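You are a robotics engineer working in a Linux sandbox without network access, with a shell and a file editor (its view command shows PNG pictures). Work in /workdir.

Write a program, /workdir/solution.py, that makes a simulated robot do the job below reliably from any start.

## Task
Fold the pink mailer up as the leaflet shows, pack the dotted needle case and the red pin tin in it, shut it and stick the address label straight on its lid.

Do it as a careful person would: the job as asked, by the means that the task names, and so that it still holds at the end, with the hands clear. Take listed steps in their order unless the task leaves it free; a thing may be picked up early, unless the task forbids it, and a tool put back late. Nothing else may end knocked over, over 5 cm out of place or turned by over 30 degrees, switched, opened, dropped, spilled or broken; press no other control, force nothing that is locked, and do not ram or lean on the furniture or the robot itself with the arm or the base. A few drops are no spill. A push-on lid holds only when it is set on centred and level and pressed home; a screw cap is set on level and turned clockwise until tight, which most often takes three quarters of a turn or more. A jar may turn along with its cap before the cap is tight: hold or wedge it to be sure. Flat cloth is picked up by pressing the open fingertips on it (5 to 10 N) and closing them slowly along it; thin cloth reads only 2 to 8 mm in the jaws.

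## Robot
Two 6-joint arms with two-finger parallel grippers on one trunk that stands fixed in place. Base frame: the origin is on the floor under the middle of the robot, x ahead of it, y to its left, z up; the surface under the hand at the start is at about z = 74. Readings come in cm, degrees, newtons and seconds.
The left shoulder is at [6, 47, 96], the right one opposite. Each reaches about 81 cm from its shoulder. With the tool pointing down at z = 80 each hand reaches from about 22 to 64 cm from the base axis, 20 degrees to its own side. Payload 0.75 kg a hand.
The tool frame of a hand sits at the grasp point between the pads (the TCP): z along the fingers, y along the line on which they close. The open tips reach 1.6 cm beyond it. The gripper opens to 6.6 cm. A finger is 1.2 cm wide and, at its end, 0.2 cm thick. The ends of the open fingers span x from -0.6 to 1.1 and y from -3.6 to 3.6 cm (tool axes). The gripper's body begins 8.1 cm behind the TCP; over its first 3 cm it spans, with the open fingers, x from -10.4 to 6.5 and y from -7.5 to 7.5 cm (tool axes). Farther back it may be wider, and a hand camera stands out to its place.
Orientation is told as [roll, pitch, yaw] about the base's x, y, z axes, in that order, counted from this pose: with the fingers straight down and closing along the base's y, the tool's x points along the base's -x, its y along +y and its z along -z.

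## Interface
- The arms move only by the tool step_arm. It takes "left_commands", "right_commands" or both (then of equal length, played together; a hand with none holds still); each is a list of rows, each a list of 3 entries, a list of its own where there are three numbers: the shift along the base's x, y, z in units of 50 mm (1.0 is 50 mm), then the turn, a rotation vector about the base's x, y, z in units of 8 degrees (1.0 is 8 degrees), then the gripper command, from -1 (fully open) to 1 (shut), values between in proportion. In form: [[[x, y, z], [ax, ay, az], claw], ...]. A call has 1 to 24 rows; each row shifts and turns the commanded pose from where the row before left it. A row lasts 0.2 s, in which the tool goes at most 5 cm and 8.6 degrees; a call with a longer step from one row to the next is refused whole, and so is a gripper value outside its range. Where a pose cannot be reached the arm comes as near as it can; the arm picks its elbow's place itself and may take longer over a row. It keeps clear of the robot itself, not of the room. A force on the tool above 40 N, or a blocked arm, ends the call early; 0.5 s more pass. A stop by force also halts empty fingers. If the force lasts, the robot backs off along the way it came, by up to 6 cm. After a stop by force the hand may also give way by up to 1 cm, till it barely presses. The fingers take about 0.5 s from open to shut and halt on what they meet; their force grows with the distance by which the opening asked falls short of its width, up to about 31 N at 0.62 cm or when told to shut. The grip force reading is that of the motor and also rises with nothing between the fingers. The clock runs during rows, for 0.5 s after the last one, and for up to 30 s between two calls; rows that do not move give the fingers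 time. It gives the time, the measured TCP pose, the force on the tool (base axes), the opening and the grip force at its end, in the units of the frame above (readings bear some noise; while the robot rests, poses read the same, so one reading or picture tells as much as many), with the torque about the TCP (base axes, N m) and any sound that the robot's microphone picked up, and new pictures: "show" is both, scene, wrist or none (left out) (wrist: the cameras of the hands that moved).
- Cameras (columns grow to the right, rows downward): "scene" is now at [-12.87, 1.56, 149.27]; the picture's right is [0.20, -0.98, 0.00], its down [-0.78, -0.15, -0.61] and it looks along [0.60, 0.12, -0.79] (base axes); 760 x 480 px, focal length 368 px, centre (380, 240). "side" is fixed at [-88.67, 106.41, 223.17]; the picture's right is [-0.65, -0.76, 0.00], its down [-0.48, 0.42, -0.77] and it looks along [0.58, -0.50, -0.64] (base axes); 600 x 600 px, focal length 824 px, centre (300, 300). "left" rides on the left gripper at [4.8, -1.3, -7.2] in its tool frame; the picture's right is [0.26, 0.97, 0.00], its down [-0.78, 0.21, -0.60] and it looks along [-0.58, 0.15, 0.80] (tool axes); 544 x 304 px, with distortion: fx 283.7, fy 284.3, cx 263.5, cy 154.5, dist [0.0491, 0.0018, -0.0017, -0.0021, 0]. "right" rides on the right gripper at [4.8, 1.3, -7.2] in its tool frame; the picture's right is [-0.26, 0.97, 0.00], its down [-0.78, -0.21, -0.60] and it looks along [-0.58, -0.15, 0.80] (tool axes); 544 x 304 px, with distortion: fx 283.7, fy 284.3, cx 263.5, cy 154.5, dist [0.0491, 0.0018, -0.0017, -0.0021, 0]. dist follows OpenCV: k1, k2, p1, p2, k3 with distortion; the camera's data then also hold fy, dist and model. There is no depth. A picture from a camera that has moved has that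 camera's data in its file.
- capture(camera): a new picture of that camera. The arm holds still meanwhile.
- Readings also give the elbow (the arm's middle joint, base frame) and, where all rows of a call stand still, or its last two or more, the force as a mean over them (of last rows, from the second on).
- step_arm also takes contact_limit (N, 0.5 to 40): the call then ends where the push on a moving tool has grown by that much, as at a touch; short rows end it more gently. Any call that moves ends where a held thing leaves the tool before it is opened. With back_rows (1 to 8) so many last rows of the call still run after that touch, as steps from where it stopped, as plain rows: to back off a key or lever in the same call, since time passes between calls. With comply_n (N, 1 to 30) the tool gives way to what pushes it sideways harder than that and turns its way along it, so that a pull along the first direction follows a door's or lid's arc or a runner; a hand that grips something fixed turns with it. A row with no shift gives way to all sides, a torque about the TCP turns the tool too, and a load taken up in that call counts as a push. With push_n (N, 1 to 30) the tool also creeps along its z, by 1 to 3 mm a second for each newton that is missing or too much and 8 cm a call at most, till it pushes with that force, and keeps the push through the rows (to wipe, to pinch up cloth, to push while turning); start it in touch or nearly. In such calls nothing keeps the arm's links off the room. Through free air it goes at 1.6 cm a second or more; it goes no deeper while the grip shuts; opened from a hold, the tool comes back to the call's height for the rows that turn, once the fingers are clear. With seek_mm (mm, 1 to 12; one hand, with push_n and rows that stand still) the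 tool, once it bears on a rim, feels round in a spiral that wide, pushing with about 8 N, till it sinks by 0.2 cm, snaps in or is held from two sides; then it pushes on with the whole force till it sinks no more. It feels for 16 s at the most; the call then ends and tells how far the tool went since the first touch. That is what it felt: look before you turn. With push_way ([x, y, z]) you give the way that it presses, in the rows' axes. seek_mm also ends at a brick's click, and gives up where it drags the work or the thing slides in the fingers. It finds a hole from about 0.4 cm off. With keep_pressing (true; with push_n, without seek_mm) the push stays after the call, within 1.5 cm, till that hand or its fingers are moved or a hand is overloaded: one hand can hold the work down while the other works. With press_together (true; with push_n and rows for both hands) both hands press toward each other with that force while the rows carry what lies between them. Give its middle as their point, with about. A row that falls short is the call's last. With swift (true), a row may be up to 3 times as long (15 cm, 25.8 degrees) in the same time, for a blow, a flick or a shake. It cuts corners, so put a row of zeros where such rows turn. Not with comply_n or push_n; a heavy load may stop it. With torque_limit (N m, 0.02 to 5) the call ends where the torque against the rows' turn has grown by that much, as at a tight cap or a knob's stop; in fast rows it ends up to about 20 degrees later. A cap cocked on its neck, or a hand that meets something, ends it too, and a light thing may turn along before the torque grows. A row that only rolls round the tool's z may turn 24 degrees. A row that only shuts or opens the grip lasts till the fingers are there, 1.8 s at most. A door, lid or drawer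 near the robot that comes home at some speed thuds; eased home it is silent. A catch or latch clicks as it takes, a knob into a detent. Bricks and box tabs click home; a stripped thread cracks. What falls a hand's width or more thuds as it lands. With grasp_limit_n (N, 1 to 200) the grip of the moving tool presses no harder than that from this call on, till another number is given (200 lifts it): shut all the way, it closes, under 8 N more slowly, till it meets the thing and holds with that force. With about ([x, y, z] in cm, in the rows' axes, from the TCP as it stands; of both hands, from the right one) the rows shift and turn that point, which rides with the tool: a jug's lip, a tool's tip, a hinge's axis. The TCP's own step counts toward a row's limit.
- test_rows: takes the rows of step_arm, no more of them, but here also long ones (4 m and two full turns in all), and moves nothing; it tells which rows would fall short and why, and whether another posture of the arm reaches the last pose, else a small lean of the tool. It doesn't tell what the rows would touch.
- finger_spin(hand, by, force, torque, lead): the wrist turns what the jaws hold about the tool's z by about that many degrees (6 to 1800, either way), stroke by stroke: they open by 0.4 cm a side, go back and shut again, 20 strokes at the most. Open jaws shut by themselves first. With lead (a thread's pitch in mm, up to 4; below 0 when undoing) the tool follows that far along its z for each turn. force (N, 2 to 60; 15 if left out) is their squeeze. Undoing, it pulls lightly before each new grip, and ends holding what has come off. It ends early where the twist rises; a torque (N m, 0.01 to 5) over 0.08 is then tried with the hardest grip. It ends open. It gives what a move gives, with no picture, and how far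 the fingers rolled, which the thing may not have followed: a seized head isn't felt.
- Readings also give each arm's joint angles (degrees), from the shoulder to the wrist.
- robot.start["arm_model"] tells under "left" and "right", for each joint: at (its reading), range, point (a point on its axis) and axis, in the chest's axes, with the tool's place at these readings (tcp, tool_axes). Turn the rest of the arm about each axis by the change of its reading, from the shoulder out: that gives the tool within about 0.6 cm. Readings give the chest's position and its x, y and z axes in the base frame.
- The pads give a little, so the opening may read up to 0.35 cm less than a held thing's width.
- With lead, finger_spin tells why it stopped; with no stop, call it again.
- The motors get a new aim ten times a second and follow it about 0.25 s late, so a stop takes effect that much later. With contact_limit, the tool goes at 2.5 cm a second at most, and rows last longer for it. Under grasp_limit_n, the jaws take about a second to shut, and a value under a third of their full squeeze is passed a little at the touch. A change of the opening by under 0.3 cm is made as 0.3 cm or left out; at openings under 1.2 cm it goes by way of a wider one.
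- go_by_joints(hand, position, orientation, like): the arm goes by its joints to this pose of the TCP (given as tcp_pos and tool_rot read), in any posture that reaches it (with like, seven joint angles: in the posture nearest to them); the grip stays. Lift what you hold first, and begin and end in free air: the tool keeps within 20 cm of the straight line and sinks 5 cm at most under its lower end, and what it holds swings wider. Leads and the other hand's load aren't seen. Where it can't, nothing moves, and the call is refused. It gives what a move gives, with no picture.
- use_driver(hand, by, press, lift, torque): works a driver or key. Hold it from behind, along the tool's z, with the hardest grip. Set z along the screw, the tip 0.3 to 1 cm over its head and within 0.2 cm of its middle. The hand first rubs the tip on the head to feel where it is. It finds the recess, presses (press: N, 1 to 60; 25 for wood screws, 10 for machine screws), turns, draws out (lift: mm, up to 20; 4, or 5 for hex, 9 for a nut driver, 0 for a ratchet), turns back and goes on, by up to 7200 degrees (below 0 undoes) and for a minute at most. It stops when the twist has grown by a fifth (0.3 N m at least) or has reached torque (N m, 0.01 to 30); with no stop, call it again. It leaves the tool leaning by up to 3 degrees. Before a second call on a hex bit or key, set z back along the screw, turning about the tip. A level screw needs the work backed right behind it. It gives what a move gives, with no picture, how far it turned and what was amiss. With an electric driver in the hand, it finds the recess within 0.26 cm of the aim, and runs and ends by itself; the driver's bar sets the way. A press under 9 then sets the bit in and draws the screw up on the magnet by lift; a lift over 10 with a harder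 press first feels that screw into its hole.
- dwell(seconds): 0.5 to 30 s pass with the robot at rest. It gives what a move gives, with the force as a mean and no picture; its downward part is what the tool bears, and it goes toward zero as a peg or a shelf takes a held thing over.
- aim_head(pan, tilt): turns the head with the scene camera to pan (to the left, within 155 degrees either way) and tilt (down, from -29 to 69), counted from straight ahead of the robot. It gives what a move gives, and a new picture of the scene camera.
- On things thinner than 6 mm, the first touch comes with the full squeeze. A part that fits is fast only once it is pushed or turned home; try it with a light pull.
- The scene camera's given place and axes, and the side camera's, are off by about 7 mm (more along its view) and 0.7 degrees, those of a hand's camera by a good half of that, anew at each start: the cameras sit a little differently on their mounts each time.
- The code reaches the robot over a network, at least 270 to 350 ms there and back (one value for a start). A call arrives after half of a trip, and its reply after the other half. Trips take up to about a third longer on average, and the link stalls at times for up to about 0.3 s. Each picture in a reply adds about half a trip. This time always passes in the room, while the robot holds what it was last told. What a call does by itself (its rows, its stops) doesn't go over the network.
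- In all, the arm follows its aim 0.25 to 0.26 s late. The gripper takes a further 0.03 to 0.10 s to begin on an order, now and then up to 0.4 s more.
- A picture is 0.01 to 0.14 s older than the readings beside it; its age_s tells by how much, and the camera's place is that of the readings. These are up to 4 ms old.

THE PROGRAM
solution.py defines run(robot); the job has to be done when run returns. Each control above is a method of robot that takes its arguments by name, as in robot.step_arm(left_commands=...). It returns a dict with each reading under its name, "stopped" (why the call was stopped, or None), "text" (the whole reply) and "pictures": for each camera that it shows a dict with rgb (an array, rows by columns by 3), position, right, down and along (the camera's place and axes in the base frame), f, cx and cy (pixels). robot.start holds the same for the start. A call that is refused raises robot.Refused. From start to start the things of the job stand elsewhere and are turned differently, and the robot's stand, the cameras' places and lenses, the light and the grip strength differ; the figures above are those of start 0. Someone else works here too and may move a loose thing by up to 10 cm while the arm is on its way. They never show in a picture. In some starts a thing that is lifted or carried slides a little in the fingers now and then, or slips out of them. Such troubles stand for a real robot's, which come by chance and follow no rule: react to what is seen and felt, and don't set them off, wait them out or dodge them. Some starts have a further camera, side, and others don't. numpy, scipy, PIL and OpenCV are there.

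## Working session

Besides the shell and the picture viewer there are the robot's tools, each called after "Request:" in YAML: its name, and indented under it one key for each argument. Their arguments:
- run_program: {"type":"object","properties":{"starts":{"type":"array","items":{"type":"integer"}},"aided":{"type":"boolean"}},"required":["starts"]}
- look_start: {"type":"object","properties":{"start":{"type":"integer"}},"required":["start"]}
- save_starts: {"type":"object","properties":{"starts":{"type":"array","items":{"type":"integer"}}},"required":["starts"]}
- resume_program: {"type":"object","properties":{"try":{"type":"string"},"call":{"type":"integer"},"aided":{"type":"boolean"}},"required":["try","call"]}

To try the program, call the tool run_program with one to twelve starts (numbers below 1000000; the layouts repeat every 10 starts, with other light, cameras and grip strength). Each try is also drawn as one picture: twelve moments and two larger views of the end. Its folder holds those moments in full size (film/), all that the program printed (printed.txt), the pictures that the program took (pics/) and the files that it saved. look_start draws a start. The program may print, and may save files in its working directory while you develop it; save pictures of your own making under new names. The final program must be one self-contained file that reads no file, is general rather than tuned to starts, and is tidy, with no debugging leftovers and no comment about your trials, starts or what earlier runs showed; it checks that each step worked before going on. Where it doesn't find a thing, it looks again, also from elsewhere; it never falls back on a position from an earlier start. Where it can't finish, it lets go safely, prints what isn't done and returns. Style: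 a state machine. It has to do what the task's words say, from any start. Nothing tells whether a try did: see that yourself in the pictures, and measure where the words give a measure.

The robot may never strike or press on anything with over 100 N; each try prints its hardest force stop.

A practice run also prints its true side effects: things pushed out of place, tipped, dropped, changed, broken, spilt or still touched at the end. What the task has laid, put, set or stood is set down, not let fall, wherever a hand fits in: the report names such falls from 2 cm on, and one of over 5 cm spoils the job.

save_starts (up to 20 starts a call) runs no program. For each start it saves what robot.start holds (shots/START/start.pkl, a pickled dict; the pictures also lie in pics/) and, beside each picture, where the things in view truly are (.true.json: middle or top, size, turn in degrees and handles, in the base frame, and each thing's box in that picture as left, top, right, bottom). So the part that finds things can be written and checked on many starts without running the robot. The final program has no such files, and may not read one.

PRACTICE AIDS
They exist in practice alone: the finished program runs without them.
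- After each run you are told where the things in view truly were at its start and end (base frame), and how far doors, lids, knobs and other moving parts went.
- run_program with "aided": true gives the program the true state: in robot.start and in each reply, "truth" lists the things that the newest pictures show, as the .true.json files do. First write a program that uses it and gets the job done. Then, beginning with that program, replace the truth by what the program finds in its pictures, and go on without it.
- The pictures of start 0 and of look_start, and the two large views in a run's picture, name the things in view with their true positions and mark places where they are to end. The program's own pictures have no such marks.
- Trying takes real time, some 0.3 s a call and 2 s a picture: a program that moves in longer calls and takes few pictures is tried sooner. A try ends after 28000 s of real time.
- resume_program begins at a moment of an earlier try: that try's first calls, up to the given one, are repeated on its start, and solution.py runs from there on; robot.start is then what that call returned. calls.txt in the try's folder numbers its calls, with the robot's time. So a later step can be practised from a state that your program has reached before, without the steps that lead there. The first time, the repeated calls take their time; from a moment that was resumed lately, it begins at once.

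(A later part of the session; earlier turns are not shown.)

```bash
cd /workdir; ls; ls dev; wc -l dev/*.py; ls runs | tail -15
```

```text
dev
pics
runs
shots
solution.py
start0
tmp
arm.py
base.py
build.py
bundle.py
cam.py
d.sh
da.sh
dbg.py
dry.py
e1.py
e10.py
e11.py
e12.py
e13.py
e14.py
e15.py
e16.py
e17.py
e18.py
e19.py
e2.py
e20.py
e21.py
e22.py
e23.py
e24.py
e25.py
e26.py
e27.py
e3.py
e4.py
e5.py
e6.py
e7.py
e8.py
e9.py
ed.py
fake.py
fitoff.py
fold.py
geo.py
hull.py
job.py
kin.py
lg.py
lib0.py
lid.py
mk.sh
model.py
mont.py
o.sh
off.py
pack.py
plan.py
room.py
show.sh
sight.py
st.sh
starts.json
things.py
tr.py
v.sh
   244 dev/arm.py
    87 dev/base.py
    17 dev/build.py
    89 dev/bundle.py
    24 dev/cam.py
    66 dev/dbg.py
   126 dev/dry.py
    26 dev/e1.py
    19 dev/e10.py
    27 dev/e11.py
    37 dev/e12.py
    27 dev/e13.py
    15 dev/e14.py
    22 dev/e15.py
    44 dev/e16.py
    37 dev/e17.py
    33 dev/e18.py
    32 dev/e19.py
    27 dev/e2.py
    31 dev/e20.py
    37 dev/e21.py
    49 dev/e22.py
    37 dev/e23.py
    72 dev/e24.py
    18 dev/e25.py
    28 dev/e26.py
    23 dev/e27.py
    13 dev/e3.py
     8 dev/e4.py
    30 dev/e5.py
    29 dev/e6.py
    29 dev/e7.py
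    23 dev/e8.py
    27 dev/e9.py
     4 dev/ed.py
     2 dev/fake.py
    23 dev/fitoff.py
   452 dev/fold.py
    77 dev/geo.py
    11 dev/hull.py
   272 dev/job.py
    26 dev/kin.py
     7 dev/lg.py
   104 dev/lib0.py
   135 dev/lid.py
   128 dev/model.py
    19 dev/mont.py
    24 dev/off.py
   212 dev/pack.py
    39 dev/plan.py
    36 dev/room.py
   313 dev/sight.py
    90 dev/things.py
    12 dev/tr.py
  3439 total
050_start5
051_start6
052_start6
053_start6
054_start6
055_start20
055_start21
055_start22
055_start23
055_start24
055_start25
055_start26
055_start27
055_start28
055_start29
```

```bash
cd /workdir/dev; cat fold.py
```

```text
# ----------------------------------------------------------------- folding

SQUARE = -90                            # the mailer's yaw when its lid points away from the robot


def rest_angle(bend, held=False):
    """Where a crease comes to rest after it has been bent this far, and perhaps held there a while."""
    return (0.625 if held else 0.55) * max(bend - 8, 0)


def across(R, way):
    """The line on which the jaws close, pointing the same way as `way`."""
    return R[:, 1] * np.sign(R[:, 1] @ way)


def outward(box, name):
    """The way in which a flap points while the mailer lies flat."""
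    return box.way(*PANELS[name][2], 0)


def free_edge(box, name, aside):
    """A point on the outer face of a flap's free edge, and the way in which the flap points."""
    _, _, out, outline = PANELS[name]
    u, v = np.multiply(out, np.dot(outline, out).max()) + aside * np.abs(out[::-1])
    return box.at(u, v, -SKIN, name), box.frames[name][0] @ vec(*out, 0)


def stance(box, s, out, ahead, roll):
    """Tool axes for a hand that leans out to side s and towards the front; at roll 0 its camera is on the lid's side."""
    return leaning(box.way(s * np.tan(np.radians(out)), -np.tan(np.radians(ahead)), 1),
                   box.way(-s * sin(roll), cos(roll), 0))


def spring(box, name, rest, stiffness, radius):
    """The force with which a flap must be pushed at this distance from its crease."""
    angle = box.angle[name]
    return stiffness * max(angle - max(rest, rest_angle(angle)), 0) / radius * box.frames[name][0][:, 2]


def against(box, name, u, v, R):
    """Where the shut fingers go to touch a panel's outer face, their tip before the point (u, v)."""
    axes = box.frames[name][0]
    fingers = np.array([(x, y * (0.2 + 0.25 * back), -back) for back in np.arange(0, 6, 0.25) for y in (-1, 1)
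                        for x in np.linspace(-0.6 - 0.42 * back, 0.6 + 0.15 * back, 7)]) @ R.T @ axes
    reach = max(z for x, y, z in fingers if inside_outline(PANELS[name][3], (u + x, v + y)))
    return box.at(u, v, -SKIN - reach, name)


def under_edge(box, name, aside, R, width, out, bite=1.4):
    """Where the hand is when the pad of its outer finger bears a raised flap."""
    edge, way = free_edge(box, name, aside)
    pad = -R[:, 2]
    if way @ out < pad @ out:
        pad = way
    bite = min(bite, (edge[2] - box.place[2] - 0.25) / max(pad[2], 0.01)) if way @ out > 0 else bite
    return edge - bite * pad - across(R, out) * width / 2


class Folder(Base):
    def hand(self, s):
        """The arm on the side of the mailer where u has this sign."""
        return self.right if s > 0 else self.left

    def room(self, arm, tip, R, width=GAPE):
        """How freely a hand stands at a pose: 1 is enough."""
        return min(ease(arm, tip, R) / 5, 2 * clearance(hull(tip, R, width), self.blocks), 1.5)

    def look_pose(self, s):
        return self.box.at(17 * s, -1.5, 10.5), stance(self.box, s, 5, 4, -90)

    def look(self, *outcomes, shift=1.0, twist=4):
        """Draws both hands back and measures the mailer; each outcome is a guess, {crease: (angle, doubt)}."""
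        for attempt in range(3):
            if attempt:
                self.belief.expect(outcomes[0] if outcomes else {})
                self.survey()
            self.travel({self.hand(s): self.look_pose(s) for s in (-1, 1)}, OPEN, show="wrist", grasp_limit_n=200)
            views, best, share = [self.view(arm.name) for arm in self.arms], None, 0.0
            for outcome in outcomes or [{}]:
                trial = self.belief.copy()
                trial.expect(outcome)
                trial.loosen(shift, twist)
                found = trial.observe(views, (0, -9, 9), 70)
                self.report("  guess", round(found, 2))
                if found > share:
                    best, share = trial, found
                if share > 0.93:
                    break
            if share > FITS:
                self.adopt(best)
                self.report("look", round(share, 2))
                return
        raise Lost

    def glance(self, arm):
        """Checks in a hand's picture that the mailer is still about where it was taken to be."""
        before = self.box
        self.belief.loosen(0.7, 2)
        share = self.belief.observe([self.view(arm.name)])
        self.adopt(self.belief)
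        self.report("  glance", round(share, 2), self.box.place - before.place, round(self.box.yaw - before.yaw, 1))
        return share > FITS and np.linalg.norm(self.box.place - before.place) < 2.5 and abs(self.box.yaw - before.yaw) < 6

    def approach(self, poses, grips, back=7):
        """Takes hands to {arm: (tip, R)}, the last stretch along their fingers."""
        paths = {arm: arm.swing_to(tip - back * R[:, 2], R) for arm, (tip, R) in poses.items()}
        longest = max(map(len, paths.values()))
        for arm, (tip, R) in poses.items():
            paths[arm][0].grip = grips[arm]
            paths[arm] += [Way()] * (longest - len(paths[arm])) + [Way(tip - 1.5 * R[:, 2], rows=3), Way(tip, rows=3)]
        self.move(paths, step=4.5, swing=8, grasp_limit_n=200)

    def press(self, arm, force=21):
        """Presses down with the fingertips where they stand, until the arm reads this force."""
        for _ in range(5):
            missing = force - arm.force[2]
            if missing < 3 and arm.push[2]:
                break
            self.go(arm, Way(push=arm.push - np.clip(0.75 * missing, 2, 13) * Z, rows=2), free=False, leading=0)
        self.report("   press", arm.push, arm.force)

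    def leave(self, *arms, back=8):
        """Draws hands back along their fingers."""
        self.move({arm: [Way(push=np.zeros(3), rows=2), Way(arm.aimed[0] - back * arm.aimed[1][:, 2])]
                          for arm in arms})

    def lift_plan(self, arm, name, aside):
        """The best upright stance and inward tilt for lifting a flat flap, after their score."""
        edge, out = free_edge(self.box, name, aside)[0], outward(self.box, name)
        along, options = np.cross(Z, out), []
        for slant in (0, 0.18, -0.18, 0.36, -0.36):
            for camera in (along, -along):
                R = leaning(Z + slant * along, camera)
                first = self.room(arm, edge - 2.4 * out, turn(7 * along) @ R)
                for tilt in (42, 34, 26):
                    tilted = turn(-tilt * along) @ R
                    free = min(first, self.room(arm, edge - 6.5 * out + 3 * across(tilted, out), tilted), 1)
                    options.append((4 * free + tilt / 42 - (3 if name == "front" else 0.6) * abs(slant)
                                    - 0.001 * np.linalg.norm(rotvec(R @ arm.aimed[1].T)), R, tilt))
                    if free >= min(first, 1):
                        break
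        return max(options, key=lambda option: option[0])

    def lift_edge(self, arm, name, aside):
        """Clamps a flat flap between one fingertip at its edge and one pressed on the card, and tips it up."""
        _, upright, tilt = self.lift_plan(arm, name, aside)
        edge, out = free_edge(self.box, name, aside)[0], outward(self.box, name)
        along = np.cross(Z, out)
        self.report("  lift", name, tilt, round(upright[:, 2] @ along, 2))

        def posed(finger, side, lean, width, **more):
            R = turn(lean * along) @ upright
            return Way(finger - side * across(R, out) * width / 2, R, **more)

        start = posed(edge + 0.6 * out + 5 * Z, 1, 5.5, GAPE)
        self.travel({arm: (start.tip, start.R)}, OPEN, show="wrist")
        if not self.glance(arm):
            return False
        edge = free_edge(self.box, name, aside)[0]
        start = posed(edge + 0.6 * out + 0.6 * Z, 1, 5.5, GAPE)
        self.go(arm, Way(start.tip + 1.5 * Z, rows=2), Way(start.tip, rows=3), grasp_limit_n=200)
        self.go(arm, Way(rows=5), Way(start.tip - 1.3 * out, rows=10), Way(rows=1), free=False,
                push_n=3, push_way=[0, 0, -1])
        tip, R = arm.pose()
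        finger = edge - 0.7 * out + (tip + across(R, out) * GAPE / 2 - edge)[2] * Z
        self.belief.state[POSE[:2]] -= 0.9 * out[:2]
        arm.goal = arm.solve(posed(finger, 1, 5.5, GAPE).tip, start.R, arm.goal)[0]
        arm.told = arm.goal + arm.lead
        steps = [(3.4, GAPE), (2.4, 6.28), (1.3, 5.96)] if name == "front" else [(3.9, GAPE), (2.9, 6.28), (1.9, 5.96), (0.9, 5.64)]
        self.go(arm, posed(finger, 1, *steps[0], push=-10 * Z - 3 * out, rows=4), free=False, leading=0)
        self.press(arm, 24)
        push = arm.push
        self.go(arm, *[posed(finger + 0.115 * max(2.4 - lean, 0) * Z - (GAPE - width) / 4 * out, 1, lean, width,
                             grip=jaws(width), push=push, rows=4) for lean, width in steps[1:]], free=False, leading=0)
        self.grip(arm, SHUT, 6)
        clamped, (tip, R) = arm.width, arm.aimed
        anchor = tip - across(R, out) * clamped / 2
        for leans in (np.linspace(steps[-1][0], -16, 7), np.linspace(-16, -tilt, 7)):
            self.go(arm, *[posed(anchor, -1, lean, clamped - 0.6 * sin(lean) ** 2, push=push, rows=2)
                           for lean in leans[1:]], free=False)
            self.report("   tilt", round(leans[-1]), round(clamped, 2), arm.width, arm.force)
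            held = arm.width > clamped - 1.0
            if not held:
                break
        tip, R = arm.aimed
        self.insist(arm, Way(push=0.6 * push), Way(tip + 0.2 * across(R, out), grip=jaws(arm.width + 0.45), rows=2),
                    Way(anchor + across(R, out) * GAPE / 2 + 0.3 * Z, grip=OPEN, rows=2),
                    Way(tip + out + 3.5 * Z, turn(0.4 * tilt * along) @ R))
        self.belief.expect({name: (rest_angle((1.35 if "ear" in name[0] else 1.0) * tilt) if held else 4, 6)})
        return held

    def route(self, goal):
        """Poses, (place, yaw), through which the mailer slides to a place, its lid away from the robot, clear of things."""
        box, twist = self.box, wrap(SQUARE - self.box.yaw)
        card, stops = box.local(box.edges()[0][::3]), [(box.place, box.yaw)]
        blocks = self.blocks + [(vec(goal[0] + 28, -70, 70), vec(120, 70, 100))]
        shifts = np.array([(x, y, 0) for x in np.arange(-6, 6.1, 0.5) for y in np.arange(-10, 10.1, 0.5)])
        for k in np.linspace(0, 1, max(int(abs(twist) / 12), 3) + 1):
            yaw, places = box.yaw + k * twist, box.place + k * (goal - box.place) + shifts
            cost = (crowding(places[:, None] + card @ turn(Z * yaw).T, blocks, self.things)
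                    + 0.004 * (shifts ** 2).sum(1) + 0.004 * ((places - stops[-1][0]) ** 2).sum(1))
            stops.append((places[cost.argmin()], yaw))
        return stops[1:-1] + [(goal, box.yaw + twist)]

    def carried(self, tip, R, stop):
        """Where a hand that holds the mailer is once the mailer has come to (place, yaw)."""
        Q = turn(Z * (stop[1] - self.box.yaw))
        return stop[0] + Q @ (tip - self.box.place), Q @ R

    def reached(self, arm, tip, R, stops):
        """The first stops of a route, as far as a hand that holds the mailer at this pose can follow it."""
        q = arm.posture(tip, R)[0]
        for k, stop in enumerate(stops):
            pose = self.carried(tip, R, stop)
            q, miss = arm.solve(*pose, q)
            if miss > 0.1 or np.abs(q[:, None] - arm.limits).min() < 2 or clearance(hull(*pose, 1), self.blocks) < 1:
                return stops[:k]
        return stops

    def take_plan(self, arm, name, aside, stops):
        """The best stance for taking a raised flap, and how much of a route the hand can follow in it."""
        edge, out = free_edge(self.box, name, aside)[0], outward(self.box, name)
        tip, along, options = edge - 2.4 * out + 2 * Z, np.cross(out, Z), []
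        for slant in (0, 0.15, -0.15, 0.3, -0.3):
            for camera in (-along, along):
                R = leaning(Z + 0.2 * out + slant * along, camera)
                part = self.reached(arm, tip - 2 * out, R, stops)
                options.append((min(self.room(arm, tip, R), 1) + len(part) / len(stops) - abs(slant)
                                - 0.001 * np.linalg.norm(rotvec(R @ arm.aimed[1].T)), R, part))
        return max(options, key=lambda option: option[0])[1:]

    def hold_plan(self, arm, name, aside, R):
        """Where the other hand holds the mailer down while this one takes a flap."""
        box, holder, options = self.box, self.other(arm), []
        edge, out = free_edge(box, name, aside)[0], outward(box, name)
        body = np.vstack([hull(edge - 2.4 * out - 5 * R[:, 2], R), hull(edge - 2.4 * out, R), hull(edge - 4.4 * out + 2 * Z, R, 1)])
        spots = [(0, 9), (0, 16), (5, 16), (-5, 16)] if name == "front" else [
            (-name[1] * u, v) for u, v in ((5, aside), (7, aside), (7, aside / 2), (5, 0), (7, -3), (1, aside))]
        for rank, (u, v) in enumerate(spots):
            for lean in (-out, holder.side * Y, unit(holder.side * Y - 1.01 * out)):
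                for camera in (out, np.cross(out, Z), np.cross(Z, out)):
                    tip, axes = box.at(u, v, SKIN), leaning(Z + 0.47 * lean, camera)
                    apart = gap(body, np.vstack([hull(tip, axes, 0), hull(tip - 7 * axes[:, 2], axes, 0)]))
                    options.append((min(apart, 4) + 3 * min(self.room(holder, tip, axes, 0), 1) - 0.08 * rank, (tip, axes)))
        return max(options, key=lambda option: option[0])[1]

    def take_flap(self, arm, name, aside, R):
        """Takes a raised flap between the jaws, turning it nearly upright."""
        box, holder, out, ways = self.box, self.other(arm), outward(self.box, name), []
        for k, width in zip(np.linspace(0, 1, 6), (4.5, 4.5, 3.5, 2.5, 1.7, 1.2)):
            angle = box.angle[name] + k * (76 - box.angle[name])
            bent = box.bent({name: angle - 36 * k, ("rim", name[1]): 12 * k, ("outer", name[1]): 24 * k}
                            if name[0] == "inner" else {name: angle})
            ways.append(Way(under_edge(bent, name, aside, R, width, out, 2.2) - 0.15 * out, R, jaws(width), rows=3))
        start = ways[0].tip + 1.1 * out
        self.travel({arm: (start - 5 * R[:, 2], R)}, jaws(4.5))
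        self.approach({arm: (start, R), holder: self.hold_plan(arm, name, aside, R)}, {arm: jaws(4.5), holder: SHUT}, 5)
        self.press(holder)
        self.go(arm, *ways, free=False)
        self.grip(arm, SHUT)
        self.leave(holder, back=7)
        self.travel({holder: (holder.aimed[0] + vec(0, 8 * holder.side, 3), holder.aimed[1])})
        self.travel({holder: self.rest_pose(holder)})
        self.report("  take", arm.width)
        return 0.1 < arm.width < 0.7

    def drag(self, arm, stops):
        """Slides the mailer, held by one hand, through these (place, yaw)."""
        tip, R = arm.aimed
        ways = [Way(*self.carried(tip + 0.4 * Z, R, stop)) for stop in stops]
        self.belief.loosen(2, 8)
        self.go(arm, Way(tip + 0.4 * Z, rows=2), *ways, Way(ways[-1].tip - 0.4 * Z, rows=3), step=1.2, swing=4, holding=True)
        self.belief.state[POSE] = *stops[-1][0], wrap(stops[-1][1])

    def bend_front(self, target):
        """Pushes the raised front wall over, so far that it springs back to upright."""
        box, arm, holder, ways = self.box, self.right, self.left, []
        rest = box.angle["front"]
        for angle in np.linspace(rest, target, 14):
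            bent = box.bent({"front": angle})
            R = stance(box, 1, 8, np.interp(angle, (25, 110), (7, 25)), -90)
            width = np.interp(angle, (60, 130), (GAPE, 4.5))
            ways.append(Way(under_edge(bent, "front", 2.6, R, width, -box.v), R, jaws(width),
                            spring(bent, "front", rest, 0.67, 4.6) * (0.7, 0.7, 1) + 1.5 * box.v * (angle < 70)
                            - 0.4 * max(angle - 142, 0) * Z, rows=2))
        hold = box.at(-4.5, 3.2, SKIN), stance(box, -1, 33, -8, 90)
        self.approach({arm: (ways[0].tip - 1.0 * box.v, ways[0].R), holder: hold}, {arm: ways[0].grip, holder: SHUT}, 6)
        self.press(holder, 25)
        for part in (ways[:8], ways[8:] + [Way(rows=24)]):
            self.go(arm, *part, free=False)
            self.report("   front", box.local(arm.tip) - box.local(arm.aimed[0]), arm.force)
        back = [way for way in ways[::-1] if way.tip @ box.v > under_edge(box.bent({"front": 84}), "front", 2.6, way.R, 6, -box.v) @ box.v]
        self.go(arm, *[Way(way.tip, way.R, way.grip) for way in back[1::2] + back[-1:]], Way(back[-1].tip - 0.5 * box.v + 5 * Z))
        self.leave(holder)

    @staticmethod
    def ear_pinch(box):
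        """The pose in which the fingers lie along the left back ear, slanted towards the lid."""
        R = box.frames["back ear", -1][0]
        return box.at(-9.9, 8.0, 0, ("back ear", -1)), leaning(R @ vec(-cos(36), sin(36), 0), R[:, 1])

    def bend_back(self, target):
        """Pinches the left back ear and rolls the back wall over the base, which the board holds flat."""
        box, arm, ear, ways = self.box, self.left, ("back ear", -1), []
        for angle in np.linspace(max(box.angle["back"], 14), target, 15):
            bent = box.bent({"back": angle, ear: np.interp(angle, (14, 90, 160), (42, 0, -30)),
                             "lid": min(0, 1.7 * (152 - angle))})
            ways.append(Way(*self.ear_pinch(bent), push=-np.interp(angle, (60, 150), (0, 9)) * Z, rows=2))
        self.approach({arm: (ways[0].tip, ways[0].R)}, {arm: jaws(3.2)}, 5)
        self.grip(arm, SHUT)
        self.report("  pinch", arm.width)
        if not 0.1 < arm.width < 0.7:
            self.leave(arm)
            return
        for part in (ways[1:8], ways[8:] + [Way(rows=24)]):
            self.go(arm, *part, holding=True)
            self.report("   roll", arm.tip - arm.aimed[0], rotvec(arm.pose()[1] @ arm.aimed[1].T), arm.force, arm.width)
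        self.go(arm, *ways[-2:6:-1])
        self.grip(arm, jaws(3.5))
        self.leave(arm, back=6)

    def hold_base(self, s):
        """Where the other hand holds the base down while side s is folded."""
        box = self.box
        return box.at(-3.8 * s, 0.3, SKIN), stance(box, -s, 13, 11, 0)

    def ear_ways(self, ear, target):
        """A fingertip's path round an ear's hinge, from behind the ear to the target angle."""
        box, (kind, s), ways = self.box, ear, []
        t, rest, wall = (1 if kind == "back ear" else -1), box.angle[ear], PANELS[ear][0]
        stances = np.array(((40, -24, -100), (44, 0, -118), (44, 14, -162)) if t > 0 else
                           ((34, -10, -55), (42, -8, -80), (42, -9, -105)))
        for angle in np.linspace(rest - 14, target, 14):
            bent = box.bent({ear: angle, wall: box.angle[wall] + np.interp(angle, (80, 140), (0, 7))})
            R = stance(box, s, *[np.interp(angle, (0, 75, 150), column) for column in stances.T])
            radius = np.interp(angle, (30, 85, 135), (3.9, 3.2, 4.0))
            height = np.interp(angle, (10, 85, 150), (1.3, 1.8, 1.1))
            ways.append(Way(against(bent, ear, (EAR_U + radius) * s, (HALF_V + height) * t, R), R,
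                            push=0.7 * spring(bent, ear, rest, 0.2, radius) * (1 - (angle > 90) * abs(box.v)), rows=2))
            ways[-1].angle = angle
        return ways

    def bend_ears(self, s, ears):
        """Pushes ears of one side far into the box, so that they spring back to square."""
        arm, holder = self.hand(s), self.hand(-s)
        for k, ear in enumerate(ears):
            target = 152 if ear[0] == "back ear" else 147
            ways = self.ear_ways(ear, target)
            poses = {arm: (ways[0].tip, ways[0].R), **({} if k else {holder: self.hold_base(s)})}
            self.approach(poses, {arm: SHUT, holder: SHUT}, 8)
            if not k:
                self.press(holder)
            for part in (ways[1:10], ways[10:] + [Way(rows=16)]):
                self.go(arm, *part, free=False)
                self.report("   ear", self.box.local(arm.tip) - self.box.local(arm.aimed[0]), arm.force)
            back = [Way(way.tip, way.R) for way in ways[-2::-1] if way.angle > 70]
            self.go(arm, *back, Way(back[-1].tip - 7 * back[-1].R[:, 2]))
            self.belief.expect({ear: (rest_angle(target, True), 10)})
        self.leave(holder, back=9)

    def raise_side(self, s):
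        """Pushes a side flap up from the board until it stands by itself."""
        box, arm, flap, out = self.box, self.hand(s), ("inner", s), s * self.box.u
        start, ways = box.angle[flap] + box.angle["rim", s], []
        for k in np.linspace(0, 1, 10):
            outer = box.angle["outer", s] * (1 - k) + 84 * k ** 1.2
            bent = box.bent({("outer", s): outer, ("rim", s): box.angle["rim", s] * (1 - k) + 16 * k,
                             flap: box.angle[flap] * (1 - k) + 26 * k})
            R = stance(box, s, np.interp(k, (0.2, 0.9), (8, 26)), 4, 180)
            width = np.interp(k, (0.4, 1), (GAPE, 4.5))
            ways.append(Way(under_edge(bent, flap, 0, R, width, out, 1.6), R, jaws(width),
                            (1 + k) * bent.frames[flap][0][:, 2] - out * (1 - k), rows=2))
        holder = self.hand(-s)
        self.approach({arm: (ways[0].tip + 1.0 * out, ways[0].R), holder: self.hold_base(s)}, {arm: OPEN, holder: SHUT}, 8)
        self.press(holder)
        for part in (ways[:4], ways[4:]):
            self.go(arm, *part, free=False)
            self.report("   raise", box.local(arm.tip) - box.local(arm.aimed[0]), arm.force)
        self.go(arm, *[Way(way.tip, way.R, way.grip) for way in ways[-2:4:-1]], Way(ways[5].tip + 0.5 * out + 4.5 * Z))
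        self.belief.expect({("outer", s): (42, 5), ("rim", s): (5, 5), flap: (17, 5)})

    def square_wall(self, wall, s):
        """Pinches an ear of a sagging wall and holds the wall upright by it until the crease has set."""
        box, arm, ear, ways = self.box, self.hand(s), (wall + " ear", s), []
        t, lean = (1, 26) if wall == "back" else (-1, -12)
        for angle in np.linspace(box.angle[wall], 92, 3):
            bent = box.bent({wall: angle})
            R = bent.frames[ear][0]
            ways.append(Way(bent.at(s * (EAR_U + 3.1), t * (HALF_V + 2.9), 0, ear),
                            leaning(R @ vec(s * sin(lean), t * cos(lean), 0), -s * t * R[:, 0]), push=-1.5 * len(ways) * Z, rows=3))
        self.approach({arm: (ways[0].tip, ways[0].R)}, {arm: jaws(2.6)}, 5)
        self.grip(arm, SHUT)
        self.go(arm, *ways[1:], Way(rows=18), free=False)
        self.report("   wall held", arm.width, box.local(arm.tip) - box.local(arm.aimed[0]), arm.force)
        self.insist(arm, Way(push=np.zeros(3)), Way(grip=jaws(2.6), rows=4))
        self.leave(arm, back=6)
        self.belief.expect({wall: (85, 3)})

    def roll_ways(self, s):
        """The path on which one finger rolls a side flap over the ears while the other backs its wall."""
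        box, flap, out, ways = self.box, ("inner", s), s * self.box.u, []
        creases, corner = (("outer", s), ("rim", s), flap), box.at(s * (HALF_U + SKIN), 0, 5.6)
        first = np.array([box.angle[name] for name in creases])
        for *angles, reach, lean, slack, force in (
                (*(first - (14, 0, 0)), 3.3, 25, None, 0), (*first, 3.3, 25, None, 0.5), (60, 8, 24, 3.3, 25, None, 1.2),
                (76, 10, 30, 3.3, 25, None, 1.8), (90, 14, 36, 3.4, 25, None, 2.4), (91, 30, 42, 3.6, 25, 1.0, 3),
                (91, 47, 47, 3.8, 25, 0.4, 3), (91, 65, 47, 3.9, 20, 0.1, 2), (90, 80, 48, 4.1, 10, 0, 2),
                (90, 88, 54, 4.2, 0, 0, 1), (90, 90, 60, 4.3, -8, 0, 1)):
            bent = box.bent(dict(zip(creases, np.maximum(angles, first) if ways else angles)))
            R = stance(box, s, lean, np.interp(lean, (5, 25), (28, 6)), 180)
            finger = bent.at(s * (INNER_U + reach), 0, -SKIN - 0.15, flap)
            width = (np.interp(angles[0], (30, 80), (2, 5)) if slack is None else
                     min(max(((corner - finger) @ out + slack) / cos(lean), (corner - finger) @ across(R, out)), GAPE))
            push = force * bent.frames[flap][0][:, 2] if slack is None else -force * Z
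            ways.append(Way(finger + across(R, out) * width / 2, R, jaws(width), push, rows=3))
        return ways

    def latch(self, arm, way, out):
        """Squeezes a rolled side shut, its tab clear of the floor, and strokes it down; True once the tab has clicked."""
        clicks, width = self.clicks, GAPE * (1 - way.grip) / 2
        for _ in range(2):
            self.go(arm, way, *[Way(way.tip + across(way.R, out) * (width - narrower) / 2, way.R, jaws(narrower), -2 * Z, rows=3)
                                for narrower in np.linspace(width, 1.6, 4)[1:]], free=False, grasp_limit_n=22)
            self.grip(arm, SHUT, 22)
            self.report("   squeezed", arm.width)
            for limit, force in ((7, 13), (6, 17), (9, 21)):
                if self.clicks == clicks and arm.width < 1.3:
                    self.go(arm, Way(rows=3), Way(push=-force * Z, rows=5), Way(rows=3), free=False, grasp_limit_n=limit)
                    self.report("   pressed", limit, self.box.local(arm.tip), arm.width, arm.force)
            self.insist(arm, Way(push=np.zeros(3)), Way(grip=jaws(2.4), rows=3))
            if self.clicks > clicks:
                return True
        return False

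    def roll_side(self, s):
        """Rolls a standing side flap over the ears and latches it."""
        arm, holder, out, ways = self.hand(s), self.hand(-s), s * self.box.u, self.roll_ways(s)
        self.go(arm, Way(arm.aimed[0] + 1.5 * Z), Way(ways[0].tip + 5.5 * Z + 0.8 * out, ways[0].R, ways[0].grip), Way(rows=2),
                Way(ways[0].tip + 0.8 * out, rows=3))
        self.go(arm, *ways[1:8], free=False)
        self.report("   over", self.box.local(arm.tip) - self.box.local(arm.aimed[0]), arm.force, arm.width)
        self.leave(holder, back=9)
        self.travel({holder: self.look_pose(-s)}, OPEN)
        self.go(arm, *ways[8:], free=False)
        self.report("   over", self.box.local(arm.tip) - self.box.local(arm.aimed[0]), arm.force, arm.width)
        latched = self.latch(arm, ways[-1], out)
        if not latched:
            self.go(arm, *[Way(way.tip, way.R, way.grip, rows=2) for way in ways[:2:-1]], Way(ways[2].tip + 3 * Z))
        self.leave(arm, back=7)
        self.report("   left")
        return latched
```

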